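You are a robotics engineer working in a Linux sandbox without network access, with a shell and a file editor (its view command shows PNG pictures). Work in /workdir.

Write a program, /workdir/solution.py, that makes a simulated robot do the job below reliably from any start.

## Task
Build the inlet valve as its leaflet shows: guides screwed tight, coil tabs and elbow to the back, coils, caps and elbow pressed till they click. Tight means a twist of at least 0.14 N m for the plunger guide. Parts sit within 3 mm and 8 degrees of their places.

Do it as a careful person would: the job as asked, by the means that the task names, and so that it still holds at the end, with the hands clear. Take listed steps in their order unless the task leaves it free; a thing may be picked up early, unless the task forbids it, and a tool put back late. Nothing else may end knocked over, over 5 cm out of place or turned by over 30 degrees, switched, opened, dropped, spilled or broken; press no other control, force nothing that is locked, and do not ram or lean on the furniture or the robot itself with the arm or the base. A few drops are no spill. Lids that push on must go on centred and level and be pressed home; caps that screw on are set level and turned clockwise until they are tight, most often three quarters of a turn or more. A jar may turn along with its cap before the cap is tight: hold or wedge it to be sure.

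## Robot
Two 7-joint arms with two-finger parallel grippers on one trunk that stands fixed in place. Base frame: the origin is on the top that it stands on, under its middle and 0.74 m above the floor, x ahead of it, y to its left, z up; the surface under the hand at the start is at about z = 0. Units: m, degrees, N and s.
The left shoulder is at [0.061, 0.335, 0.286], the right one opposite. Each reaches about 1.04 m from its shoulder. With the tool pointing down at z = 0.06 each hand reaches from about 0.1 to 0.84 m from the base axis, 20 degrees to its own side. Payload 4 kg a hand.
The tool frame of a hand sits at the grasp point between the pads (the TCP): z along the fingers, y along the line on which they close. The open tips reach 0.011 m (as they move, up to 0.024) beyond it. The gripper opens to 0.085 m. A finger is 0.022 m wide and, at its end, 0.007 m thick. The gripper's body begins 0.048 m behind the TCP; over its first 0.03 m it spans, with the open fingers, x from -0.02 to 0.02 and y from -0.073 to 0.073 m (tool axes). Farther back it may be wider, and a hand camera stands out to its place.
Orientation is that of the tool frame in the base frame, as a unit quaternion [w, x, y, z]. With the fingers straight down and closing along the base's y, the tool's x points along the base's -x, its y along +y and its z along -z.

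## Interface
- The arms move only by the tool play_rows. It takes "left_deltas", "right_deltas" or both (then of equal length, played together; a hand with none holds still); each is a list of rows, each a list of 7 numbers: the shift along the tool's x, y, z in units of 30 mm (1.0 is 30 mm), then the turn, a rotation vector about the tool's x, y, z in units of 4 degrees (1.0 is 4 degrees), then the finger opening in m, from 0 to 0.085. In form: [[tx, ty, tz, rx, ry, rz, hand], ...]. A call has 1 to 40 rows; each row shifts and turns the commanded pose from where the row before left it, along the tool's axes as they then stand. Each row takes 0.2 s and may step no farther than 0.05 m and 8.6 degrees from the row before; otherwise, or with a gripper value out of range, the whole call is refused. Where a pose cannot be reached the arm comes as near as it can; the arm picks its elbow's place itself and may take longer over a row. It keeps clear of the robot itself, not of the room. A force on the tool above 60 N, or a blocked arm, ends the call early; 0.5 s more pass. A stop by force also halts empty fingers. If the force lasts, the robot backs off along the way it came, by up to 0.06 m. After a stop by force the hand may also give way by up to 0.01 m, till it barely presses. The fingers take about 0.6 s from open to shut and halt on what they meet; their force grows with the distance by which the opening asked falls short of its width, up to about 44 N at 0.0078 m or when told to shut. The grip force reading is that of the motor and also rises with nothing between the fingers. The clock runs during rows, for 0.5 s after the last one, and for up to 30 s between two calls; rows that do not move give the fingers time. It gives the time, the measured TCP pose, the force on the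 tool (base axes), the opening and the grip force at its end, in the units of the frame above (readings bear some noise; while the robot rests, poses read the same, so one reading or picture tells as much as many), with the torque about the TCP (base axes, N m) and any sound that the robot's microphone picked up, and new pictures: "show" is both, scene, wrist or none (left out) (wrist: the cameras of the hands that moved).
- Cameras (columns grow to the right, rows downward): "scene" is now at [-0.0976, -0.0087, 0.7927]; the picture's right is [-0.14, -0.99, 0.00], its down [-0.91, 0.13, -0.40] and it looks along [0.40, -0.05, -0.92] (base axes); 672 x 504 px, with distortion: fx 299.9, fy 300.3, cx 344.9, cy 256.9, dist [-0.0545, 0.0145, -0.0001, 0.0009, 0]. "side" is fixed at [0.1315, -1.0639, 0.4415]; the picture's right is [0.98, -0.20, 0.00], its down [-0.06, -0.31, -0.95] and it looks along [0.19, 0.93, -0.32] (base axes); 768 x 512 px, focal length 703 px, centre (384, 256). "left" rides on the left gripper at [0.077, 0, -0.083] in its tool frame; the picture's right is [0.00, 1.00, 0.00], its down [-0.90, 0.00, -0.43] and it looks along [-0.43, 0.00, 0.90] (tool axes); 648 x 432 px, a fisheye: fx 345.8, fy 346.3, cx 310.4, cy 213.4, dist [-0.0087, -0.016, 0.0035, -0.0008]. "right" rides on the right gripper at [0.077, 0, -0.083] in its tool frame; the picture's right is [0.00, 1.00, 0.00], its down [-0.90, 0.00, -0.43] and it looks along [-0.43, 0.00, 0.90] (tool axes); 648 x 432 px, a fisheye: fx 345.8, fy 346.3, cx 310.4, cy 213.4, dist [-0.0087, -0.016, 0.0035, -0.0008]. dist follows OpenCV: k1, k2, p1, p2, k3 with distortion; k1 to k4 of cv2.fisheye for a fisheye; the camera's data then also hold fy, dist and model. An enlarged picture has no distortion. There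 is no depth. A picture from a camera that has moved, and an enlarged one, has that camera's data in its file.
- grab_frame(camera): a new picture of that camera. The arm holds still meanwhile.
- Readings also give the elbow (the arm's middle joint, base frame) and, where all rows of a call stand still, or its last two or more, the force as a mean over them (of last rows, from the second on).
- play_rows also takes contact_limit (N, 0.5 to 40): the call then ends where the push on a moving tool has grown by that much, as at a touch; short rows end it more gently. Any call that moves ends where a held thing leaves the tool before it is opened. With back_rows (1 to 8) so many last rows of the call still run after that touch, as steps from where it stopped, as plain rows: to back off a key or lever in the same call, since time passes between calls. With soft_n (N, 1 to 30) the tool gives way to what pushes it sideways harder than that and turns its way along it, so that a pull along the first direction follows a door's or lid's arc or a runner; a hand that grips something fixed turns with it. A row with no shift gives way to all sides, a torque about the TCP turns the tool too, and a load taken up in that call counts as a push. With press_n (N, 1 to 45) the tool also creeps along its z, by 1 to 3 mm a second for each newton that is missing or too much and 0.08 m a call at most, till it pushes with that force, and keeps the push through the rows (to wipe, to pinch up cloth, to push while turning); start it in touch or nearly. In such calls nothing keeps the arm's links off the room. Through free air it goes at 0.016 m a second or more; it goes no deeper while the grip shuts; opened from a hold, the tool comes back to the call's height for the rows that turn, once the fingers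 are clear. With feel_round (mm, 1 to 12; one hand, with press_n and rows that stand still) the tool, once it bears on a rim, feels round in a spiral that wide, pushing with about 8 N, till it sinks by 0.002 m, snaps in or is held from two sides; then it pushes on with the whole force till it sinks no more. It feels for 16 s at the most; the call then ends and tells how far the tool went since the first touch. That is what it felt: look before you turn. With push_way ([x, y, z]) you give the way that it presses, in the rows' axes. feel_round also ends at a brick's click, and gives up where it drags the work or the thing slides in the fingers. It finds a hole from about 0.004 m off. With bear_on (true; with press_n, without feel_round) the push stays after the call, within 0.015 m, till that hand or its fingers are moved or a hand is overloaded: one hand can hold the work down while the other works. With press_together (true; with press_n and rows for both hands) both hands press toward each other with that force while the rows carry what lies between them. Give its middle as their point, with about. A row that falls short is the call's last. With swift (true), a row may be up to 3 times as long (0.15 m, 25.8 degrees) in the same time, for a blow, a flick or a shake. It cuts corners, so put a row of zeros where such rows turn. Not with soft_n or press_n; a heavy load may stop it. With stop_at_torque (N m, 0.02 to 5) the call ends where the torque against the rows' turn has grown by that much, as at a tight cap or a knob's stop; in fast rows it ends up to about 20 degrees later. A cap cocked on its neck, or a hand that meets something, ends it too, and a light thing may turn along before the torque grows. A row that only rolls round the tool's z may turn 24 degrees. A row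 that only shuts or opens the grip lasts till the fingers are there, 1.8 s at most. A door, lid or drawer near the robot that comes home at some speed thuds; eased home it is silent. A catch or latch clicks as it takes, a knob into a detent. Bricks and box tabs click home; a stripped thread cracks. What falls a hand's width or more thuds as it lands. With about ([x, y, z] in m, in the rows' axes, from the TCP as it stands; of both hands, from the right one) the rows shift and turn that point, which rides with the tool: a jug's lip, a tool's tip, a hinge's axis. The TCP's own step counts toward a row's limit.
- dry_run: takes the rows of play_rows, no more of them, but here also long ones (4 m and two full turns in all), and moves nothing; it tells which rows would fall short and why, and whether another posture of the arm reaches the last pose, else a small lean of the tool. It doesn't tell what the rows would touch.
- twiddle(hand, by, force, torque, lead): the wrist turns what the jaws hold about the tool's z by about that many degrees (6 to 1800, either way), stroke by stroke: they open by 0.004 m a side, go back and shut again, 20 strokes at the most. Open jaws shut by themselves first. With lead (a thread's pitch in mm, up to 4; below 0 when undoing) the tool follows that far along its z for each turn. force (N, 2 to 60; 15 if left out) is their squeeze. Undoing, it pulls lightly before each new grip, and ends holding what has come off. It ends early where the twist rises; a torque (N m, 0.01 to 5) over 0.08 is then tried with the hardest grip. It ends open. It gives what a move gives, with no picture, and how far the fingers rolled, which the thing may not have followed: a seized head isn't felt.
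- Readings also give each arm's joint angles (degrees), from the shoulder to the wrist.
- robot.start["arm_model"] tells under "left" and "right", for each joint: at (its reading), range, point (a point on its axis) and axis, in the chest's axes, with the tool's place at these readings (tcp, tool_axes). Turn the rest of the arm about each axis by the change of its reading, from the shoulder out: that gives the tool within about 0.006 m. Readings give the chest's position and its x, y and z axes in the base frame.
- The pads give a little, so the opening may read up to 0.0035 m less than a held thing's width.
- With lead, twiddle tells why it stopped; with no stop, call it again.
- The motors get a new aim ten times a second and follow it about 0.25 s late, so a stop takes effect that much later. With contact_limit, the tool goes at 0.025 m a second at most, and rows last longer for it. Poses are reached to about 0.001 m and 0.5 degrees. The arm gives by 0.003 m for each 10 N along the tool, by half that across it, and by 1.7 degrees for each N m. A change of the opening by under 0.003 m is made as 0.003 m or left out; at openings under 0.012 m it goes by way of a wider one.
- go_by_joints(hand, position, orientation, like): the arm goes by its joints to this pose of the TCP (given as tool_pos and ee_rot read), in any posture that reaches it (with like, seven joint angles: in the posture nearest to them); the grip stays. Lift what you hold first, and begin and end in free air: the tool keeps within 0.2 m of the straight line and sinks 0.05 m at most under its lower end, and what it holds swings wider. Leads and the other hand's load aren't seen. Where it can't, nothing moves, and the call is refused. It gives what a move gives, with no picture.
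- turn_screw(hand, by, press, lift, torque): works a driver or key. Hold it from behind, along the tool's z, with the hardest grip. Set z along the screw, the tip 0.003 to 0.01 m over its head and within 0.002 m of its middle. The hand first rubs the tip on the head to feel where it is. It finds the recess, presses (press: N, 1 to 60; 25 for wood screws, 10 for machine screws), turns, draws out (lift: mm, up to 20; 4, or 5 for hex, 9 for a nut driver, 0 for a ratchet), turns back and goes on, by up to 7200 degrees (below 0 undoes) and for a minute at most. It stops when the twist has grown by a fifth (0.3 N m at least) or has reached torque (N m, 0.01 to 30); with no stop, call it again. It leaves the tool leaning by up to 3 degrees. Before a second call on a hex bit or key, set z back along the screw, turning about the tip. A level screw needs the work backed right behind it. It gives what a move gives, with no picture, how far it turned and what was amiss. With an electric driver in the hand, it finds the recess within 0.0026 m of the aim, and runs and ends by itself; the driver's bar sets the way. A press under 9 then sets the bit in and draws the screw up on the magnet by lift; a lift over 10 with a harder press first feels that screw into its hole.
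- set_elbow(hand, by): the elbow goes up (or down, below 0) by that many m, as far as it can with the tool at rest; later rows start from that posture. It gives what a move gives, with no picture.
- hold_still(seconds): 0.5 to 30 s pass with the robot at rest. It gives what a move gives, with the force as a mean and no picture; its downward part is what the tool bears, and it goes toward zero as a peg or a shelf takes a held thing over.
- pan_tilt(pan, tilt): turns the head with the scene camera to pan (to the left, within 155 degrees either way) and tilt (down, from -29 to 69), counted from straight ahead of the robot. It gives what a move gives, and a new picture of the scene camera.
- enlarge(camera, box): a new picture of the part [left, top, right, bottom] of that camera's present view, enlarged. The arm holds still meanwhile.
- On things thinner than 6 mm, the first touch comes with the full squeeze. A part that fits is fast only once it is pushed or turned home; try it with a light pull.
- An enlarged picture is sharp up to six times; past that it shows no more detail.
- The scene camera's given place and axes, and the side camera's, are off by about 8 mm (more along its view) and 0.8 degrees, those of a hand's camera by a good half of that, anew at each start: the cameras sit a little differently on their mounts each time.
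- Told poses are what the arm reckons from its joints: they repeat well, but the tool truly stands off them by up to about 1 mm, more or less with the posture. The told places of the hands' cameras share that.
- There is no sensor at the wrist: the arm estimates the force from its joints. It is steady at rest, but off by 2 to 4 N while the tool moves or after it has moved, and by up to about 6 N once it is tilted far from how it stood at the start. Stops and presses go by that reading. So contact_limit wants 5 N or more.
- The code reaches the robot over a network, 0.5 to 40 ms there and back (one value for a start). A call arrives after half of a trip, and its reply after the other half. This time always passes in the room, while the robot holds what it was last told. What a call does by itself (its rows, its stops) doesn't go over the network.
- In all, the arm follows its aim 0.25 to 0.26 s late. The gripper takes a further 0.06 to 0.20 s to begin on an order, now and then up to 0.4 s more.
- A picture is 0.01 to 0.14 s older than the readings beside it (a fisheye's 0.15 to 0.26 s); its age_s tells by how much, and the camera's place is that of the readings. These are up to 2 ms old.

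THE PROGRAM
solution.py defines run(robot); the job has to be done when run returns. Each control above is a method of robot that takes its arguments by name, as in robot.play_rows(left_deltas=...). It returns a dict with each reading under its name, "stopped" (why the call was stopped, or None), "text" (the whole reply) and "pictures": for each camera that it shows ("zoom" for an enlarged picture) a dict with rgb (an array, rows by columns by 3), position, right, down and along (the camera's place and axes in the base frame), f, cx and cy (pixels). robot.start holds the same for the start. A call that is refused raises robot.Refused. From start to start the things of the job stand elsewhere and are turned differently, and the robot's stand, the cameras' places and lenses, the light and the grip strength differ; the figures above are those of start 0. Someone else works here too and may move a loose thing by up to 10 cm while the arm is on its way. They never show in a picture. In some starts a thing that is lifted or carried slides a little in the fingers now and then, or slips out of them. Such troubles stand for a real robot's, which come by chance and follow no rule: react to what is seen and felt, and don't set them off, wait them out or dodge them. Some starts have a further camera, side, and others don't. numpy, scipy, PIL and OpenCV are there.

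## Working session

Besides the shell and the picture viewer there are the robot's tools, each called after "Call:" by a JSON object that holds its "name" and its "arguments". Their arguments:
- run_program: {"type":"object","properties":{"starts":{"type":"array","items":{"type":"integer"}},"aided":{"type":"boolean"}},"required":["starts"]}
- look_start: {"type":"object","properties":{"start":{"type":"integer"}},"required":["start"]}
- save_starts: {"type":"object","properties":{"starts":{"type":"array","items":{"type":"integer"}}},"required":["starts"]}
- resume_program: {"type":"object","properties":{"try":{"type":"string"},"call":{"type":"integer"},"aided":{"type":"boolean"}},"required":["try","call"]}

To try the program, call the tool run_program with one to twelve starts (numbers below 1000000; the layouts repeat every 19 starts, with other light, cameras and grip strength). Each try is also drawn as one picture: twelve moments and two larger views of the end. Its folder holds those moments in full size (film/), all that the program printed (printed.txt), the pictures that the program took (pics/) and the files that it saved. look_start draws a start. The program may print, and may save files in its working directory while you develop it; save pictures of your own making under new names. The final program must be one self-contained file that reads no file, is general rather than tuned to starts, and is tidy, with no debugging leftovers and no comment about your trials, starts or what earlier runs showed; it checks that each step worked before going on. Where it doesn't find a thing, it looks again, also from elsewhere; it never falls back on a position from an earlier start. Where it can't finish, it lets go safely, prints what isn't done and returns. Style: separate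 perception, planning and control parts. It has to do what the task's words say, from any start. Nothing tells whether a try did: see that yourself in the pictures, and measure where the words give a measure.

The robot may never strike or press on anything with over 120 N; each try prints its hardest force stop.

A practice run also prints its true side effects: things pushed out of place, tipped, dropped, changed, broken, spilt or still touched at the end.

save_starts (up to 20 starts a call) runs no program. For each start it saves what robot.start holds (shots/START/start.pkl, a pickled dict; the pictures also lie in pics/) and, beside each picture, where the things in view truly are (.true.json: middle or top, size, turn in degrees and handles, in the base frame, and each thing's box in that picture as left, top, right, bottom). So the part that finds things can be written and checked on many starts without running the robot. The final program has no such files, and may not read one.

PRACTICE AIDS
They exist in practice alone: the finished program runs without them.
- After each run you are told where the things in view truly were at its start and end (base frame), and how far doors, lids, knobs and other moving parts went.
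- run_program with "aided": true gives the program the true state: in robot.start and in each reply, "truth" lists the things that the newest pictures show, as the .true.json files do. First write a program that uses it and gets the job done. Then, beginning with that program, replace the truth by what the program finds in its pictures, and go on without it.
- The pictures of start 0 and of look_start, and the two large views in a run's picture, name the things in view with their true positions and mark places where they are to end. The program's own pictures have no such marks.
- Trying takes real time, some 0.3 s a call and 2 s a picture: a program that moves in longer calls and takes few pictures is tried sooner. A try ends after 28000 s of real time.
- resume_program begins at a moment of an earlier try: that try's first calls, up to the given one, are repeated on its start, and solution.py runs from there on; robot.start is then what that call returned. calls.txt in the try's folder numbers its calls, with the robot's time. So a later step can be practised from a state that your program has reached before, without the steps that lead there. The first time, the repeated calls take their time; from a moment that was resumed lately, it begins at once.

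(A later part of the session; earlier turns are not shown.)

```bash
cd /workdir && cat src/i_handling* src/j_job* dev/rec.py
```

```text
class Fitter:
    """Takes parts, puts them down, sets them in and fastens them. Each method checks its own work."""

    def __init__(self, scout):
        self.scout = scout
        self.random = np.random.default_rng(0)
        self.unrest = 0.0       # how much chance goes into plans, so that a failed one is not repeated
        self.last_place = None  # where a part was last handled

    @property
    def bench(self):
        return self.scout.bench

    def dice(self, count):
        return self.unrest * self.random.random(count)

    def take(self, plan, original):
        arm, thing = self.scout.use(plan.arm), plan.thing
        self.last_place = thing.middle
        tool = thing.pose @ plan.grip
        top = carry(thing.pose, np.vstack(thing.kind.model.lattices))[:, 2].max()
        height = max(top + 8 * MM - hand_cloud(plan.opening).lowest(tool), 25 * MM)
        arm.opening = plan.opening
        arm.travel(self.bench, raised(tool, height), tool)
        view = arm.picture(self.bench, thing.middle, thing.radius + 20 * MM)
        view = view.behind(*self.bench.blinds(thing.middle, thing.radius))
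        seen = fit_thing(thing, [view], (3, 2, 1), SLIDING)
        if seen.support < max(0.22, 0.55 * thing.support) or np.linalg.norm(seen.middle - thing.middle) > 4 * MM:
            raise Setback(f"the {thing.kind.name} is not where it was")
        tool = seen.pose @ plan.grip
        arm.settle(raised(tool, height))
        if arm.lower(tool) > 2.5 * MM:
            raise Setback(f"the hand met something on its way down to the {thing.kind.name}")
        width = arm.grip(plan.width - (2.5 * MM if thing.kind.delicate else 9 * MM))
        self.bench.loose.remove(original)
        if not -4.5 * MM < width - plan.width < 1.5 * MM:
            arm.let_go(plan.opening)
            raise Setback(f"the fingers did not shut well on the {thing.kind.name}")
        arm.load, arm.held_width = Thing(thing.kind, inverse(plan.grip)), plan.width
        if arm.rise(height)["stopped"]:
            raise Setback(f"the {thing.kind.name} did not come up")

    def track_load(self, arm, view):
        load = follow_load(arm.load, view)
        if load is None:
            raise Setback(f"the {arm.load.kind.name} cannot be made out in the fingers")
        arm.load = load

    def hover(self, plan, goal_for, height, sight):
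        """Brings the load over its goal, as pictures show both; returns the tool pose for the goal.

        goal_for() is the load's goal by the latest knowledge, and sight(view) adds to that.
        """
        arm = plan.arm
        tool = goal_for() @ inverse(arm.load.pose)
        for _ in range(4):
            arm.travel(self.bench, raised(tool, height), tool)
            middle = carry(arm.pose, arm.load.middle)
            view = arm.picture(self.bench, middle - height / 2 * UP, 45 * MM + height / 3)
            self.track_load(arm, view)
            sight(view.behind((arm.load.kind.model, arm.pose @ arm.load.pose)))
            tool = goal_for() @ inverse(arm.load.pose)
            if hand_cloud(plan.width).clearance(tool[None], self.bench.obstacles(arm.side))[0] < -1.5 * MM:
                raise Setback(f"the {arm.load.kind.name} has slid too far in the fingers")
            if arm.is_at(raised(tool, height), 3 * MM, 3):
                arm.settle(raised(tool, height))
                return tool
        raise Setback(f"the {arm.load.kind.name} does not keep still in the fingers")

    def put_down(self, plan):
        arm, kind = plan.arm, plan.thing.kind
        resting = Thing(kind, plan.goal)

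        def check_spot(view):
            for thing in glimpse(view, self.bench):
                if thing.sure and np.linalg.norm(thing.middle - resting.middle) < thing.radius + resting.radius + 0.01:
                    self.scout.note([thing])
                    raise Setback(f"something lies where the {kind.name} was to go")

        tool = self.hover(plan, lambda: plan.goal, 25 * MM, check_spot)
        self.last_place = resting.middle
        if arm.lower(raised(tool, -0.5 * MM)) > 4 * MM:
            raise Setback(f"the {kind.name} met something on its way down")
        arm.let_go(plan.release)
        arm.rise(2 * resting.radius)
        self.bench.loose.append(resting)

    def set_in(self, plan, step):
        arm, spun = plan.arm, inverse(self.bench.valve.pose) @ plan.goal
        self.last_place = plan.goal[:3, 3]
        self.scout.forget_sounds()
        for _ in range(3):
            tool = self.hover(plan, lambda: self.bench.valve.pose @ spun, step.clear + 8 * MM,
                              self.scout.track_valve)
            arm.lower(raised(tool, -1 * MM), step.entry + 4 * MM)
            if arm.pose[2, 3] - tool[2, 3] > step.proud:
                arm.press(9, 4, feel_round=3)
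            if self.scout.heard_click() or self.sits_in(arm, step):
                arm.let_go(plan.release)
                arm.rise(step.kind.height + 5 * MM)
                return
            arm.rise(tool[2, 3] + step.clear + 8 * MM - arm.pose[2, 3])
        raise Setback(f"the {step} does not go in")

    def sits_in(self, arm, step):
        """Whether the part, still in the fingers, is in its place as far as it goes with a light push."""
        view = arm.picture(self.bench, carry(arm.pose, arm.load.middle), 50 * MM)
        self.scout.track_valve(view.behind((step.kind.model, arm.pose @ arm.load.pose)))
        self.track_load(arm, view.behind(self.bench.valve.body))
        return Misfit.of(step, self.bench.valve, arm.pose @ arm.load.pose).engaged(step)

    def reach_over(self, step, height, opening, swing=0, headings=range(0, 360, 5)):
        """Brings upright fingers over a fitted part; returns the arm and its pose with the tips at that height."""
        valve = dataclasses.replace(self.bench.valve, kind=valve_with(self.scout.others(step)))
        arm, chosen = plan_upright(self.scout.arms, dataclasses.replace(self.bench, valve=valve), step, height, opening,
                                   self.dice, headings, swing)
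        above = step.kind.height + step.proud + 8 * MM - height + 5 * MM * (step.kind in COILS.values())
        self.scout.use(arm).opening = opening
        arm.travel(self.bench, raised(upright_pose(valve, step, height, opening, chosen), above))
        self.scout.track_valve(arm.picture(self.bench, carry(valve.pose, step.home[:3, 3]), 60 * MM))
        tool = upright_pose(self.bench.valve, step, height, opening, chosen)
        arm.settle(raised(tool, above))
        return arm, tool

    def straddle(self, step, *where, **how):
        """Brings upright fingers down on both sides of a fitted part."""
        arm, tool = self.reach_over(step, *where, **how)
        if arm.lower(tool) > 3 * MM:
            raise Setback(f"the fingers met the {step} on their way down")
        return arm, tool

    def turn_true(self, step, misfit):
        """Takes the part by its sides where it sits, and turns it to face the back."""
        width = step.kind.side_width
        arm, tool = self.straddle(step, step.kind.height + misfit.height - 15 * MM, width + 12 * MM,
                                  swing=misfit.turned, headings=(misfit.turned, misfit.turned + 180))
        arm.grip(width - 5 * MM)
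        arm.play(arm.moves([arm.pose @ turn("z", misfit.turned)], swing=3) + [np.zeros(6)])
        arm.grip(width + 12 * MM)
        arm.rise(35 * MM)

    def press(self, step, forces):
        """Presses on the part's top with the finger tips, ever harder, until it clicks."""
        arm, tool = self.reach_over(step, step.kind.height, step.kind.press_opening)
        if arm.lower(raised(tool, -1 * MM), step.proud + 3 * MM) > step.proud + 4 * MM:
            raise Setback(f"the fingers met the {step} too high up")
        for force in forces:
            arm.press(min(force, 45))
            if force > 45:
                arm.follow([raised(arm.pose, (45 - force) * ARM_GIVE)], MM)
            if self.scout.heard_click():
                break
        arm.rise(30 * MM)

    def screw_home(self, step):
        """Spins the guide down by its stem."""
        stem = step.kind.holds[0].width
        arm, tool = self.straddle(step, 34 * MM, stem + 9 * MM, swing=90)
        arm.grip(stem - 3 * MM)
        arm.play(np.tile([0, 0, 0, 0, 0, np.radians(7.5)], (12, 1)), press_n=6, stop_at_torque=0.3)
        for _ in range(5):
            reply = arm.call("twiddle", hand=arm.side, by=1260, force=20, torque=0.15, lead=THREAD_PITCH / MM)
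            arm.opening = float(arm.reading("width"))
            if reply["stopped"] and abs(reply["fingers rolled"]) < 200 or arm.pose[2, 3] < tool[2, 3] - 8 * MM:
                break
        arm.grip(stem + 12 * MM)
        arm.rise(40 * MM)

    def tighten(self, step):
        """Turns the guide by its nut until the twist, read as the fingers let go, is well over what is asked."""
        nut = step.kind.holds[1].width
        arm, tool = self.straddle(step, 7.5 * MM, nut + 8 * MM, swing=20)
        twists, tight = [], False
        while len(twists) < 10 and not tight:
            arm.settle(tool)
            arm.grip(nut - 5.5 * MM)
            arm.play(np.tile([0, 0, 0, 0, 0, np.radians(2.5)], (8, 1)))
            held = arm.reading("wrist_torque")[2]
            arm.grip(nut + 8 * MM)
            twists.append(held - arm.reading("wrist_torque")[2])
            tight = len(twists) > 2 and np.median(twists[-3:]) > 1.7 * TIGHT
        arm.rise(60 * MM)
        if not tight:
            raise Setback(f"the {step} is not tight")

    def clear_hands(self):
        """After a setback: lifts the hands, and lays what they hold on the board."""
        for arm in self.scout.arms:
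            if not arm.parked:
                arm.rise(np.clip(0.12 - arm.cloud.lowest(arm.pose), 0, 70 * MM))
            if arm.load:
                self.last_place = carry(arm.pose, arm.load.middle)
                if arm.reading("grasp_force") > 8:
                    self.lay_aside(arm)
                arm.let_go(arm.held_width + 16 * MM)
                arm.rise(np.clip(0.1 - arm.cloud.lowest(arm.pose), 0, 70 * MM))

    def lay_aside(self, arm):
        spots, costs = free_spots(self.bench, Thing(arm.load.kind, arm.pose @ arm.load.pose))
        poses = (shifts(spots + 0.09 * UP)[:, None] @ turns("z", range(0, 360, 30)) @ TOOL_DOWN).reshape(-1, 4, 4)
        costs = np.repeat(costs, 12) + arm.kinematics.strain(poses) + self.dice(len(poses))
        costs[arm.cloud.clearance(raised(poses, -40 * MM), self.bench.obstacles(arm.side)[1:]) < 5 * MM] += 10
        arm.travel(self.bench, poses[costs.argmin()])
        arm.lower(raised(arm.pose, BOARD_TOP + 2 * MM - hand_cloud(arm.gap).lowest(arm.pose)), 45 * MM)
        self.last_place = arm.pose[:3, 3]


# ======================================================================================
# The job: the leaflet's steps in their order, each checked before the next
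# ======================================================================================

class Job:
    ATTEMPTS = 8

    def __init__(self, robot):
        self.scout = Scout(robot)
        self.fitter = Fitter(self.scout)
        self.done = set()

    def persist(self, action, *arguments):
        """Repeats an action after each setback, with the hands cleared in between."""
        for attempt in range(self.ATTEMPTS):
            self.fitter.unrest = min(0.6 * attempt, 2.0)
            try:
                return action(attempt, *arguments)
            except Setback as setback:
                print(f"Setback: {setback}.")
                with contextlib.suppress(Setback):
                    if self.scout.bench:
                        self.fitter.clear_hands()
        raise Setback("too many setbacks")

    def run(self):
        self.persist(lambda attempt: self.scout.get_bearings())
        for step in LEAFLET:
            self.persist(self.do, step)
            for doubted in self.scout.doubted:
                self.persist(self.do, doubted)

    def do(self, attempt, step):
        """Does what a step still needs."""
        scout, fitter = self.scout, self.fitter
        self.done.discard(step)
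        misfit = scout.review(step) if attempt or step in scout.fitted else None
        if step not in scout.fitted:
            self.bring(step, attempt)
            scout.set_fitted([*scout.fitted, step])
        elif not step.fastening and not misfit.at_home:
            fitter.press(step, [6])
        if not step.kind.round:
            self.align(step)
        if step.fastening == "click":
            fitter.press(step, (18, 30, 45, 55))
            if not scout.heard_click() and attempt < 2:
                raise Setback(f"the {step} did not click")
        elif step.fastening == "screw":
            fitter.screw_home(step)
            fitter.tighten(step)
        misfit = scout.review(step)
        if not misfit or not misfit.at_home:
            raise Setback(f"the {step} is not at home")
        self.done.add(step)

    def align(self, step):
        for _ in range(4):
            misfit = self.scout.review(step)
            if misfit is None:
                raise Setback(f"the {step} is not in its place")
            if abs(misfit.turned) < 3:
                return
            self.fitter.turn_true(step, misfit)
        raise Setback(f"the {step} does not come to face the back")

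    def bring(self, step, attempt):
        """Finds a part, moves it until it is handy, and sets it in."""
        scout, fitter = self.scout, self.fitter
        for moves in range(5):
            thing = self.find(step, attempt)
            plan = plan_next(scout.arms, scout.bench, thing, step, fitter.dice, 2 + moves)
            if plan is None:
                raise Setback(f"there is no way to take the {thing.kind.name}")
            fitter.take(plan, thing)
            if plan.final:
                return fitter.set_in(plan, step)
            fitter.put_down(plan)
        raise Setback(f"the {step.kind.name} cannot be made handy")

    def find(self, step, attempt):
        """A part for the step, freshly seen from close by."""
        scout, kind = self.scout, step.kind
        near = self.fitter.last_place
        for count in range(4):
            known = [thing for thing in scout.bench.loose if thing.kind is kind]
            if known:
                thing = known[-1 - attempt % len(known)]
                near = thing.middle
                found = [other for other in scout.inspect(thing) if other.kind is kind]
                if found:
                    return min(found, key=lambda other: np.linalg.norm(other.middle - near))
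            scout.search(kind, near, count)
        raise Setback(f"no {kind.name} is to be seen")

    def finish(self):
        with contextlib.suppress(Setback):
            if self.scout.bench:
                self.fitter.clear_hands()
                self.scout.use(None)
        missing = [str(step) for step in LEAFLET if step not in self.done]
        print("Not done: " + ", ".join(missing) if missing else "The valve is built.")


def run(robot):
    job = Job(robot)
    try:
        job.run()
    except Setback as setback:
        print(f"Giving up: {setback}.")
    finally:
        job.finish()


# ---- development only ----
import pickle, time, traceback, resource
np.set_printoptions(precision=2, suppress=True, linewidth=200)
ELB = []
LOG, TXT, NOW = [], open('log.txt', 'w'), dict(t=0.0, n=0, truth=None)
def say(*a): print('%6.1f %4.0f' % (NOW['t'], time.process_time()), *a, file=TXT, flush=True)
def mm(x): return np.round(np.array(x) * 1000, 1)
def mv(a, b): return (move_between(a, b) * [1e3, 1e3, 1e3, 57.3, 57.3, 57.3]).round(1)
def tell(t): return 'None' if t is None else '%s@%s tilt %.0f hd %.0f sup %.2f sh %.2f' % (t.kind.name, mm(t.middle), t.tilt, heading(t.pose), t.support, t.share)
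def wrap(owner, name, after=None, before=None):
    old = owner[name] if isinstance(owner, dict) else getattr(owner, name)
    def new(*a, **k):
        if before: before(*a, **k)
        r = old(*a, **k)
        if after: after(r, *a, **k)
        return r
    owner.__setitem__(name, new) if isinstance(owner, dict) else setattr(owner, name, new)
def on_call(r, arm, control, **k):
    NOW['t'] = r.get('t', NOW['t']); NOW['n'] += 1; NOW['truth'] = r.get('truth', NOW['truth'])
    opts = {a: b for a, b in k.items() if a not in ('left_deltas', 'right_deltas', 'hand', 'push_way', 'box', 'camera', 'position', 'orientation', 'like')}
    if control == 'play_rows' and len(k[arm.side + '_deltas']) > 2:
        ELB.append((arm.side, NOW.get('J' + arm.side), np.array(k[arm.side + '_deltas'], np.float32), arm.joints, arm.reading('elbow')))
        top = arm.kinematics.shoulder[2] + arm.kinematics.upper * np.cos(np.radians(arm.kinematics.postures(arm.pose)[0, 1]))
        if top - arm.reading('elbow')[2] > .06: say('  ELBOW', arm.side, mm(arm.reading('elbow')), 'top', mm(top), arm.joints)
    NOW['J' + arm.side] = arm.joints
    if control == 'dry_run':
        NOW['n'] -= 0
        if r.get(arm.side + ' hand would fall short'): say('  dry', str(r.get(arm.side + ' hand would fall short')).split('(row')[-1][:28], 'J', arm.joints.round())
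    elif control == 'set_elbow': pass
    elif opts or r.get('stopped') or r.get('heard') or control == 'go_by_joints':
        say('  #%d' % NOW['n'], arm.side[0], control, opts, mm(arm.pose[:3, 3]), 'F', arm.reading('ft_force'), 'Tz', arm.reading('wrist_torque')[2], 'w', mm(arm.reading('width')), 'g', arm.reading('grasp_force'), 'STOP ' + r['stopped'][:70] if r.get('stopped') else '', 'HEARD %s' % r['heard'] if r.get('heard') else '', 'rolled %s' % r['fingers rolled'] if 'fingers rolled' in r else '')
def on_picture(view, arm, bench, target, radius):
    v = dict(view.__dict__); v['rgb'] = cv2.imencode('.jpg', np.ascontiguousarray(view.rgb), [1, 95, cv2.IMWRITE_JPEG_SAMPLING_FACTOR, 0x111111])[1].tobytes(); v['blinds'] = []; del v['slopes']
    view.index = len(LOG)
    LOG.append(dict(side=arm.side, view=v, truth=arm.readings.get('truth'), gap=arm.gap, target=target, board=bench.board, valve=bench.valve and bench.valve.pose, t=NOW['t'], fitted=[LEAFLET.index(s) for s in NOW['job'].scout.fitted], load=arm.load and (LOOSE_KINDS.index(arm.load.kind), arm.load.pose), fits=[]))
def mark(views, *things):
    for v in views: LOG[v.index]['fits'] += [(LOOSE_KINDS.index(t.kind), t.pose) for t in things if t]
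    return 'v%s' % [v.index for v in views]
def true_near(t):
    T = [x for x in NOW['truth'] or [] if t.kind.name.split()[-1] in x['name'] and x['name'] != 'plunger guide' * (t.kind is PLUNGER)]
    x = min(T, key=lambda x: np.linalg.norm(t.middle - x['centre']), default=None)
    return '' if x is None else 'TRUE %s tilt %s yaw %s' % (mm(x['centre']), x['tilt'], x['yaw'])
G = globals()
wrap(Arm, 'call', on_call); wrap(Arm, 'picture', on_picture)
wrap(Arm, 'grip', lambda r, arm, o: say('  grip', mm(o), '->', mm(r), 'g', arm.reading('grasp_force'), 'F', arm.reading('ft_force'), 'Tz', arm.reading('wrist_torque')[2]))
wrap(Job, 'run', before=lambda job: NOW.update(job=job))
wrap(Job, 'do', before=lambda job, a, step: say('=== DO', step, 'attempt', a, 'call', NOW['n'], 'MB', resource.getrusage(0).ru_maxrss // 1000))
def on_setback(e, m):
    say('!!! SETBACK', m, 'call', NOW['n'])
    b = NOW['job'].scout.bench
    if b: STATES.append(dict(m=m, n=NOW['n'], board=b.board, valve=b.valve and b.valve.pose, fitted=[LEAFLET.index(s) for s in NOW['job'].scout.fitted], loose=[(LOOSE_KINDS.index(t.kind), t.pose) for t in b.loose], readings={k: v for k, v in NOW['job'].scout.arms[0].readings.items() if k != 'pictures'}, goal=NOW.get('goal'), arms=[(a.opening, a.held_width, a.load and (LOOSE_KINDS.index(a.load.kind), a.load.pose)) for a in NOW['job'].scout.arms]))
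STATES = []
wrap(Setback, '__init__', before=on_setback)
wrap(Arm, 'travel', before=lambda arm, b, g, *a: NOW.update(goal=(arm.side, g)))
wrap(G, 'calibrate', lambda r, views, v: say('calibrate', r and mv(np.eye(4), r[0]), r and tell(r[1])))
wrap(G, 'study', lambda r, views, b, e: say('study', mark(views, *r), '; '.join(tell(t) for t in r if t.kind not in HOLDERS)))
wrap(G, 'glimpse', lambda r, view, b: mark([view], *r))
wrap(Scout, 'take_stock', lambda r, s, v: say('stock', 'wanting', {k.name: s.wanting(k) for k in LOOSE_KINDS if k not in HOLDERS and s.wanting(k)}))
wrap(G, 'plan_next', lambda p, *a: say('plan', p and '%s final %s lean %.0f/%.0f open %s/%s cost %.1f goal %s grip %s' % (p.arm.side, p.final, lean(p.thing.pose @ p.grip), lean(p.goal @ p.grip), mm(p.opening), mm(p.release), p.cost, mm(p.goal[:3, 3]), mm(p.grip[:3, 3])), p and true_near(p.thing)))
def true_off(t, R):
    T = [x for x in NOW['truth'] or [] if t.kind.name.split()[-1] in x['name'] and x['name'] != 'plunger guide' * (t.kind is PLUNGER)]
    p = t.kind.model.skin(2 * MM)[0]; c = carry(t.pose, (p.min(0) + p.max(0)) / 2)
    x = min(T, key=lambda x: np.linalg.norm(c - x['centre']), default=None)
    return '' if x is None else 'true-it %s tilt %s/%.0f' % (mm((x['centre'] - c) @ R), x['tilt'], t.tilt)
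wrap(G, 'follow_valve', lambda r, v, view: say('  valve', mark([view]), r and mv(v.pose, r.pose)[[0, 1, 2, 5]], r and round(r.support, 2)))
wrap(G, 'follow_load', lambda r, l, view: say('  load', mark([view], r and Thing(r.kind, view.tool @ r.pose)), r and mm(r.middle - l.middle), r and round(apart(l.pose, r.pose)[1]), r and round(r.support, 2), true_off(Thing(l.kind, view.tool @ (r or l).pose), view.tool[:3, :3])))
wrap(Misfit, '__init__', lambda r, m, *a: say('  misfit', mm(a[:2]), np.round(a[2:], 1)))
wrap(G, 'seated_part', lambda r, s, v, o, views: say('  seated', mark(views, r), tell(r), true_near(r or Thing(s.kind, v.pose @ s.home))))
wrap(G, 'seems_gone', lambda r, s, *a: r and say('  DOUBT', s))
wrap(G, 'fit_thing', lambda r, t, views, reaches, loose, *a: reaches == (3, 2, 1) and loose is SLIDING and len(views) == 1 and say('  hoverfit', mark(views, r), mm(r.middle - t.middle), round(r.support, 2), 'was', round(t.support, 2)))
real_run = run
def run(robot):
    try: real_run(robot)
    except Exception: say(traceback.format_exc()); print("EXC")
    finally: say('END', [(t['name'][-9:], t['centre'], t['tilt'], t['yaw']) for t in NOW['truth'] or []]); pickle.dump(LOG, open('log.pkl', 'wb')); pickle.dump(STATES, open('states.pkl', 'wb')); pickle.dump(ELB, open('elb.pkl', 'wb'))
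```

```bash
cd /workdir && cat lg.sh; cat dev/sv.py dev/zv.py dev/data.py dev/ed.py; grep -n SETBACK runs/024_start66/log.txt | cut -c1-200; ./lg.sh 024_start66 1 30 220
```

```text
#!/bin/sh
# lg.sh run from to [width] : compact log (valve tracking lines only when they fail)
f=$(ls -d runs/$1)/log.txt
sed -n "$2,$3p" $f | grep -v "  valve v\[[0-9]*\] \[" | sed -e "s/^ *[0-9.]* *[0-9]* *//; s/play_rows //; s/{'contact_limit': 7}/low/; s/  */ /g; s/\[ /[/g; s/ \]/]/g; s/stopped in row [0-9]* ([a-z]* hand): //; s/'//g; s/the force on the tool changed.*//; s/ tilt 0 hd -*0//g; s/\([0-9]\)\. /\1 /g" | cut -c1-${4:-150}
"""sv.py run i j k ... : montage of logged views with their fits -> pics/a.png"""
import sys; sys.path.insert(0,'dev')
from data import *
L=load(sys.argv[1]); ims=[]; idx=[int(a) for a in sys.argv[2:] if a.isdigit()]
for i in idx:
    l=L[i]; im=bgr(l['view'])
    if '-raw' not in sys.argv:
        for k,p in l['fits']: draw(im,l['view'],LOOSE_KINDS[k].model,p)
    if '-v' in sys.argv: draw(im,l['view'],valve_with(tuple(LEAFLET[k] for k in l['fitted'])).model,l['valve'],(255,0,255))
    cv2.putText(im,str(i),(4,24),0,.9,(0,255,0),2); ims.append(im)
n=min(len(ims),4 if len(ims)<13 else 6); mont(ims,'pics/a.png',n,min(648,1900//n))
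"""zv.py run i j ... : crops round each view's last fit -> pics/a.png (raw above, drawn below with -b)"""
import sys; sys.path.insert(0,'dev')
from data import *
ims=[]; raws=[]; cache={}
for a in sys.argv[1:]:
    if '_' in a: L=load(a)
    elif a.isdigit():
        l=L[int(a)]; v=l['view']
        if l['fits']: k,p=l['fits'][-1]; t=Thing(LOOSE_KINDS[k],p); c,r=t.middle,t.radius*1.5
        else: t=None; c,r=l['target'],.035
        s=190/(r*v.focal/np.linalg.norm(v.eye-c)); im=cv2.resize(bgr(v),None,fx=s,fy=s,interpolation=cv2.INTER_CUBIC); crop=lambda: cv2.getRectSubPix(im,(380,380),tuple(s*v.project(c)))
        raws.append(crop())
        if t: draw(im,v,t.kind.model,p,scale=s)
        ims.append(crop()); cv2.putText(ims[-1],a,(4,24),0,.9,(0,255,0),2)
mont(raws+ims if '-b' in sys.argv else ims,'pics/a.png',min(len(ims),5),380 if len(ims)<11 else 300)
import sys,pickle,glob,time; sys.path.insert(0,'/workdir')
from lib import *
from mont import mont
np.set_printoptions(precision=4,suppress=True,linewidth=170)
def load(run):
    L=pickle.load(open(glob.glob('/workdir/runs/%s/log.pkl'%run)[0],'rb'))
    for l in L:
        if 'view' in l:
            v=View.__new__(View); v.__dict__.update(l['view']); v.rgb=cv2.imdecode(np.frombuffer(v.rgb,np.uint8),1); l['view']=v; v.slopes=Raster(v.rgb).slopes; v.distance=np.linalg.norm(v.eye-l['target']) if 'target' in l else .3; v.blinds=[(hand_shape(round(l.get('gap',.085)/MM))[0],v.tool)]
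    return L
def bgr(v): return np.ascontiguousarray(v.rgb[...,::-1])
def draw(im,v,model,pose,col=(0,255,255),scale=1):
    p,_=model.lines(carry(inverse(pose),v.pose[:3,3]))
    for x,y in (v.project(carry(pose,p))+.5)*scale-.5: cv2.circle(im,(int(round(x*4)),int(round(y*4))),2,col,-1,cv2.LINE_AA,2)
    return im
MOUNT=pickle.load(open('/workdir/dev/mount.pkl','rb'))
RUNS=sorted({k[0] for k in MOUNT})
def loadc(run):
    L=load(run)
    for l in L:
        if 'view' in l: l['view'].pose=l['view'].mounted(MOUNT[run,l['side']])
    return L
def rect(v,x0,x1,y0,y1,z,cell):
    g=np.stack(np.broadcast_arrays(np.arange(x1,x0,-cell)[:,None],np.arange(y1,y0,-cell),z),-1)
    return cv2.remap(bgr(v),v.project(g).astype(np.float32),None,cv2.INTER_LINEAR)
NAMES={'valve diaphragm':DIAPHRAGM,'steel plunger':PLUNGER,'filter screen':SCREEN,'plunger guide':GUIDE,'red coil':COILS['red'],'blue coil':COILS['blue'],'red dust cap':CAPS['red'],'blue dust cap':CAPS['blue'],'outlet elbow':ELBOW,'valve body':VALVE}
def true_pose(t):
    """pose from the truth, where it can be told (else None)"""
    k=NAMES[t['name']]; c=np.array(t['centre'])
    if k is VALVE: return shift(c[0],c[1],0.011)@turn('z',t['yaw']+90)
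    if t['tilt']==0:
        R=turn('z',t['yaw']+90); off=np.array([0.007 if 'coil' in t['name'] else 0,0,k.height/2])
        p=shifts(c)@R@shifts(-off); p[2,3]=t['foot_top_z'][0]; return p
    if k is GUIDE: return shifts(c)@turn('z',t['yaw'])@turn('y',t['tilt'])@shift(z=-k.height/2)
def box_centre(th):
    p=th.kind.model.skin(2*MM)[0]; return carry(th.pose,(p.min(0)+p.max(0))/2)
def sub(p,a,b):
    import glob
    p=glob.glob('/workdir/src/%s*'%p)[0] if '/' not in p else '/workdir/'+p
    s=open(p).read(); assert s.count(a)==1,(p,s.count(a),a); open(p,'w').write(s.replace(a,b))
17: 190.8   25 !!! SETBACK the valve is not where it was call 130
131: 690.3   60 !!! SETBACK the diaphragm (blue seat) does not go in call 445
243:1349.1  107 !!! SETBACK the hand met something on its way down to the guide call 851
261:1396.7  110 !!! SETBACK the hand met something on its way down to the guide call 890
279:1442.0  114 !!! SETBACK the hand met something on its way down to the guide call 928
310:1546.8  120 !!! SETBACK go_by_joints was refused: it found no way there; nothing moved call 1010
319:1549.0  120 !!! SETBACK go_by_joints was refused: it found no way there; nothing moved call 1020
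346:2027.4  201 !!! SETBACK no guide is to be seen call 1400
395:2314.2  210 !!! SETBACK the guide (blue seat) is not tight call 1547
429:2449.2  212 !!! SETBACK the guide (blue seat) is not tight call 1627
463:2602.1  215 !!! SETBACK the guide (blue seat) is not tight call 1726
464:2603.1  215 !!! SETBACK too many setbacks call 1727
#1 l go_by_joints {} [360.2 468.2 479.4] F [0.8 0.7 1.2] Tz -0.24 w 85.1 g 0.1 
#2 r go_by_joints {} [359.4 -468.8 479.6] F [1 0.5 -0.7] Tz -0.06 w 85.1 g 0.0 
calibrate [-1.9 -7.2 -10.7 0 -0.4 0.6] valve@[271.6 20.3 34.] sup 0.52 sh 0.00
calibrate [-3.7 -4.2 2.8 0.1 0.1 0.3] valve@[271.3 19.5 34.] sup 0.48 sh 0.00
study v[15, 16] guide@[175.8 -299.4 20.5] tilt 123 hd 0 sup 0.32 sh 0.33
study v[17, 18] guide@[165.1 312.8 13.9] tilt 106 hd 103 sup 0.52 sh 0.43; diaphragm@[159.4 250.7 8.9] tilt 109 hd 0 sup 0.53 sh 0.44; plunger@[198.7 282.3 15.1] tilt 91 hd -90 sup 0.37 sh 0.23
stock wanting {}
=== DO elbow (outlet) attempt 0 call 98 MB 294
study v[19, 20] elbow@[373.5 297.7 20.] tilt 89 hd -177 sup 0.73 sh 0.53; plunger@[335.3 236.4 26.] sup 0.63 sh 0.41
plan right final True lean 49/40 open 57.2/51.2 cost 4.6 goal [319.3 19.7 36.] grip [11.6 -16.8 35.6] TRUE [374 297 20.] tilt 90 yaw 171.0
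dry 13: joint 6, 7 at its end ( J [44 -4 64 77 5 100 -104.]
hoverfit v[21] [-0.6 -0.6 0.] 0.78 was 0.73
#121 r low [374 278.5 37.5] F [2 1.2 1.7] Tz 0.26 w 57.1 g 0.1 
grip 32.2 -> 41.3 g 56.2 F [1.9 1.2 1.8] Tz 0.25
load v[22] [-0.1 -0.2 -0.1] 0 0.64 true-it [0 -0.4 0.6] tilt 1/0
valve v[22] None None
!!! SETBACK the valve is not where it was call 130
#135 r low [301.5 -139.3 52.9] F [1.2 0.3 0.1] Tz -0.04 w 41.3 g 55.9 STOP 
grip 57.2 -> 56.8 g 0.1 F [1.3 1.1 -0.6] Tz -0.05
=== DO elbow (outlet) attempt 1 call 137 MB 294
ELBOW right [-79 -76 591.] top 684.9 [121 42.6 85.2 120.4 130.9 -43.6 3.3]
seated v[23, 24] None TRUE [300 -124 20.] tilt 90 yaw -17.0
stock wanting {}
study v[27, 28] elbow@[300.1 -125.1 20.] tilt 90 hd -2 sup 0.54 sh 0.41
plan right final False lean 1/0 open 57.2/57.2 cost 5.6 goal [293.7 -158.4 19.2] grip [11.6 -16.9 25.] TRUE [300 -124 20.] tilt 90 yaw -17.0
hoverfit v[29] [0 1.1 0.] 0.63 was 0.54
#183 r low [300.5 -116.5 36.9] F [1.5 -0.1 -0.3] Tz -0.07 w 56.8 g 0.1 
grip 32.2 -> 41.3 g 45.7 F [1.7 -0.2 0.1] Tz -0.08
```

```bash
cd /workdir && ./lg.sh 024_start66 110 140 220; echo ......; ./lg.sh 024_start66 225 350 200
```

```text
load v[62] [0.3 0.8 0.2] 0 0.69 true-it [0.7 -0.5 -0.3] tilt 1/0
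#423 r low [288.5 -13.9 86.3] F [0.7 -0.2 -0.9] Tz -0.05 w 13.2 g 16.3 STOP 
#424 r {press_n: 9, feel_round: 3} [284.6 -14.9 84.5] F [1.6 0.4 -0.7] Tz 0.0 w 13.5 g 16.9 STOP it sank and bears again, or is held fro 
load v[63] [1 0.2 -2.3] 20 0.66 true-it [-0.3 -0.6 0.7] tilt 23/22
misfit [1.1 4.5] [21.8 0.]
load v[64] [0.1 -0 0.1] 0 0.78 true-it [-0.4 -0.9 0.9] tilt 1/0
#433 r low [294.7 -13.8 84.2] F [2.3 1.5 -0.1] Tz 0.07 w 13.2 g 16.0 STOP 
#434 r {press_n: 9, feel_round: 3} [298.3 -14.8 83.5] F [0.7 -0.1 -1.] Tz -0.01 w 13.5 g 16.5 STOP it sank and bears again, or is held fro 
load v[65] [-0.5 -0.1 -0.3] 0 0.47 true-it [-0 -0.2 1.1] tilt 16/2
misfit [3 4.7] [1.6 0.]
load v[66] [0.2 -0.1 0.1] 1 0.55 true-it [-0.3 -0.9 1.2] tilt 15/1
#442 r low [294.7 -14.2 83.7] F [1.9 0.5 -1.] Tz 0.28 w 13.5 g 16.4 STOP 
#443 r {press_n: 9, feel_round: 3} [295.5 -14.7 83.6] F [1.1 0.5 -1.6] Tz 0.16 w 13.2 g 16.8 STOP it sank and bears again, or is held fro 
load v[67] [-0 0.1 -0.] 0 0.42 true-it [-1 -0.3 1.1] tilt 16/1
misfit [1.5 4.5] [1 0.]
!!! SETBACK the diaphragm (blue seat) does not go in call 445
#451 r low [323.1 -140.5 41.1] F [-0.4 0.6 -1.2] Tz -0.13 w 13.2 g 16.3 STOP 
grip 29.8 -> 30.0 g 0.0 F [-0.2 0.6 -1.3] Tz -0.12
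=== DO diaphragm (blue seat) attempt 1 call 453 MB 300
seated v[68, 69] None TRUE [288 53 59.] tilt 0 yaw 167.0
stock wanting {}
study v[72, 73] diaphragm@[323.4 -141.8 18.5] sup 0.48 sh 0.46
plan right final True lean 0/0 open 29.8/29.8 cost 2.7 goal [289 -14.9 51.3] grip [0 0 31.5] TRUE [323 -141 19.] tilt 0 yaw -89.0
......
seated v[104, 105] guide@[288.8 53.2 78.3] sup 0.48 sh 0.45 TRUE [289 54 78.] tilt 0 yaw -164.0
misfit [0.2 0.6] [0.5 0.]
=== DO guide (blue seat) attempt 0 call 737 MB 305
study v[106, 107] 
study v[110, 111] 
stock wanting {guide: 1}
study v[120, 121] screen@[417.6 -67 21.] sup 0.51 sh 0.37
study v[122, 123] guide@[176.8 -302 20.8] tilt 123 hd -15 sup 0.43 sh 0.38
study v[124, 125] blue coil@[416.5 93.4 27.] tilt 0 hd -103 sup 0.74 sh 0.55
stock wanting {}
study v[126, 127] guide@[176.9 -301.8 20.8] tilt 123 hd -15 sup 0.42 sh 0.38
plan left final False lean 7/24 open 29.1/29.1 cost 8.4 goal [250.2 -199.7 32.9] grip [-19.9 1.3 38.4] TRUE [175 -302 20.] tilt 123 yaw -157.0
dry 6: the arm would meet the r J [72 61 10 41 -28 88 -63.]
dry 5: the arm would meet the r J [72 61 10 41 -28 88 -63.]
hoverfit v[128] [0.2 -0.6 0.] 0.49 was 0.42
#851 l low [159 -300 78.9] F [0 -0.4 2.8] Tz 0.04 w 29.7 g 0.1 
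!!! SETBACK the hand met something on its way down to the guide call 851
=== DO guide (blue seat) attempt 1 call 852 MB 341
seated v[129, 130] None TRUE [289 54 78.] tilt 0 yaw -164.0
study v[131, 132] guide@[176.7 -301.6 20.8] tilt 123 hd -15 sup 0.38 sh 0.37
plan left final False lean 7/24 open 29.1/29.1 cost 8.9 goal [248.5 -209.2 32.9] grip [-19.9 1.3 38.4] TRUE [175 -302 20.] tilt 123 yaw -157.0
dry 11: the arm would meet the J [90 43 29 85 -45 46 -117.]
dry 12: the arm would meet the J [90 43 29 85 -45 46 -117.]
dry 15: the arm would meet the J [90 43 29 85 -45 46 -117.]
dry 13: the arm would meet the J [90 43 29 85 -45 46 -117.]
dry 18: the arm would meet the J [90 43 29 85 -45 46 -117.]
dry 10: the arm would meet the J [90 43 29 85 -45 46 -117.]
dry 11: the arm would meet the J [90 43 29 85 -45 46 -117.]
dry 15: the arm would meet the J [90 43 29 85 -45 46 -117.]
#880 l go_by_joints {} [359.9 468.6 479.4] F [-0.6 0.5 1.3] Tz -0.14 w 29.7 g 0.1 
hoverfit v[133] [0.9 -0.8 0.] 0.51 was 0.38
#890 l low [158.9 -299.1 60.9] F [-0.8 0 1.4] Tz 0.0 w 29.7 g 0.1 
!!! SETBACK the hand met something on its way down to the guide call 890
=== DO guide (blue seat) attempt 2 call 891 MB 341
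seated v[134, 135] None TRUE [289 54 78.] tilt 0 yaw -164.0
study v[136, 137] guide@[177 -301.5 20.7] tilt 123 hd -15 sup 0.42 sh 0.36
plan left final False lean 7/24 open 29.1/29.1 cost 8.5 goal [248.5 -209.2 32.9] grip [-19.9 1.3 38.4] TRUE [175 -302 20.] tilt 123 yaw -157.0
dry 11: the arm would meet the J [90 43 30 85 -46 46 -115.]
dry 12: the arm would meet the J [90 43 30 85 -46 46 -115.]
dry 15: the arm would meet the J [90 43 30 85 -46 46 -115.]
dry 13: the arm would meet the J [90 43 30 85 -46 46 -115.]
dry 18: the arm would meet the J [90 43 30 85 -46 46 -115.]
dry 10: the arm would meet the J [90 43 30 85 -46 46 -115.]
dry 11: the arm would meet the J [90 43 30 85 -46 46 -115.]
dry 15: the arm would meet the J [90 43 30 85 -46 46 -115.]
#918 l go_by_joints {} [359.8 468.4 479.7] F [0.7 -1.1 0.7] Tz -0.06 w 29.7 g 0.1 
hoverfit v[138] [0.5 -0.9 0.] 0.49 was 0.42
#928 l low [159.3 -299.1 71.] F [0 -0.7 1.3] Tz -0.06 w 29.7 g 0.1 
!!! SETBACK the hand met something on its way down to the guide call 928
=== DO guide (blue seat) attempt 3 call 929 MB 341
seated v[139, 140] None TRUE [289 54 78.] tilt 0 yaw -164.0
study v[141, 142] guide@[176.6 -301.9 20.8] tilt 123 hd -15 sup 0.41 sh 0.36
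plan left final False lean 12/19 open 29.1/29.1 cost 9.2 goal [303.7 -257.6 32.9] grip [-19.8 -3.6 32.5] TRUE [175 -302 20.] tilt 123 yaw -157.0
hoverfit v[143] [0 -0.2 0.] 0.5 was 0.41
#957 l low [164 -295.7 35.3] F [-1.1 -0.8 2.4] Tz 0.06 w 29.7 g 0.2 
grip 4.1 -> 13.2 g 50.6 F [-1.1 -0.8 2.5] Tz 0.06
load v[144] [0.5 0.4 0.2] 0 0.48 true-it [-1.5 1 1.1] tilt 106/106
#967 l low [279 -229.2 43.3] F [-0.3 -0.9 1.6] Tz 0.02 w 13.2 g 50.6 
grip 29.1 -> 28.7 g 0.1 F [-0.8 -0.9 0.7] Tz -0.01
study v[145, 146] guide@[282.3 -238.4 24.8] tilt 106 hd -54 sup 0.46 sh 0.44
plan left final False lean 41/65 open 29.1/29.1 cost 6.2 goal [282.3 -179.7 11.] grip [-18.8 1.3 43.9] TRUE [281 -239 25.] tilt 106 yaw -169.0
hoverfit v[147] [-1.7 -0 0.] 0.77 was 0.46
#985 l low [265.4 -225.5 39.2] F [0.2 0.4 2.1] Tz -0.04 w 28.7 g 0.2 
grip 4.1 -> 12.9 g 45.1 F [0.4 0.6 2.4] Tz -0.04
ELBOW left [393 250.1 530.9] top 615.2 [14.8 55.1 -57.6 109.6 -119.3 -13.3 100.6]
ELBOW left [440 302.1 464.9] top 598.8 [5.6 65.6 -66.8 108 -130 -16.8 151.9]
ELBOW left [478 361.9 245.1] top 569.2 [-2.7 96.4 -94.1 106.5 -102.5 -41.8 174.9]
ELBOW left [450.2 333.9 127.2] top 566.2 [1.5 113 -113.5 106.7 -89.7 -63.3 175.5]
dry 2: joint 7 at its end (1 is J [1 112 -112 107 -90 -62 176.]
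dry 19: joint 7 at its end (1 i J [1 112 -112 107 -90 -62 176.]
dry 2: joint 7 at its end (1 is J [1 112 -112 107 -90 -62 176.]
dry 2: joint 7 at its end (1 is J [1 112 -112 107 -90 -62 176.]
dry 2: joint 7 at its end (1 is J [1 112 -112 107 -90 -62 176.]
dry 2: joint 7 at its end (1 is J [1 112 -112 107 -90 -62 176.]
dry 2: joint 7 at its end (1 is J [1 112 -112 107 -90 -62 176.]
dry 2: joint 7 at its end (1 is J [1 112 -112 107 -90 -62 176.]
ELBOW left [474.9 320 215.] top 626.9 [3.4 100.5 -119.1 104.9 -98.4 -64.9 169.5]
!!! SETBACK go_by_joints was refused: it found no way there; nothing moved call 1010
dry 3: joint 7 at its end (1 is J [3 100 -119 105 -98 -65 170.]
dry 3: joint 7 at its end (1 is J [3 100 -119 105 -98 -65 170.]
dry 4: joint 7 at its end (1 is J [3 100 -119 105 -98 -65 170.]
dry 3: joint 7 at its end (1 is J [3 100 -119 105 -98 -65 170.]
dry 4: joint 6, 7 at its end (1 J [3 100 -119 105 -98 -65 170.]
dry 3: joint 7 at its end (1 is J [3 100 -119 105 -98 -65 170.]
dry 3: joint 7 at its end (1 is J [3 100 -119 105 -98 -65 170.]
dry 4: joint 7 at its end (1 is J [3 100 -119 105 -98 -65 170.]
!!! SETBACK go_by_joints was refused: it found no way there; nothing moved call 1020
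=== DO guide (blue seat) attempt 4 call 1020 MB 341
ELBOW left [469.9 276 363.] top 645.6 [9.4 80.2 -111.2 88.6 -119.3 -95.9 156.5]
ELBOW left [376.1 215.9 538.9] top 647.0 [21.5 53.8 -76 87.8 -134.6 -94.8 154.1]
ELBOW left [329 372.1 607.1] top 677.0 [-6.9 41.1 -70.7 105.7 -158.7 -55.2 66.7]
seated v[148, 149] None TRUE [289 54 78.] tilt 0 yaw -164.0
stock wanting {guide: 1}
study v[160, 161] blue cap@[388.9 -259.4 27.5] sup 0.69 sh 0.72
study v[162, 163] plunger@[199 275 16.] tilt 95 hd -89 sup 0.31 sh 0.20
study v[164, 165] 
stock wanting {guide: 1}
study v[168, 169] 
stock wanting {guide: 1}
study v[188, 189] red coil@[155.5 -31.8 16.] tilt 0 hd 51 sup 0.67 sh 0.58; red coil@[144.2 -42.9 16.2] tilt 179 hd -142 sup 0.41 sh 0.45
stock wanting {guide: 1}
stock wanting {guide: 1}
study v[210, 211] plunger@[199.2 281 15.7] tilt 87 hd 89 sup 0.29 sh 0.26; plunger@[199.4 338.3 15.4] tilt 92 hd -90 sup 0.28 sh 0.21
study v[212, 213] diaphragm@[198.1 278.2 20.7] tilt 122 hd -180 sup 0.28 sh 0.23; diaphragm@[198.1 291.4 20.7] tilt 122 hd 180 sup 0.28 sh 0.21
study v[214, 215] plunger@[199.6 276 16.4] tilt 96 hd -89 sup 0.28 sh 0.24
study v[216, 217] 
stock wanting {guide: 1}
stock wanting {guide: 1}
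study v[238, 239] 
study v[240, 241] 
stock wanting {guide: 1}
!!! SETBACK no guide is to be seen call 1400
#1405 l low [361.5 260.6 78.8] F [-1 -0.1 3.2] Tz -0.05 w 12.9 g 44.7 STOP 
grip 29.1 -> 28.7 g 0.1 F [-0.8 -0.1 2.9] Tz -0.04
=== DO guide (blue seat) attempt 5 call 1408 MB 387
```

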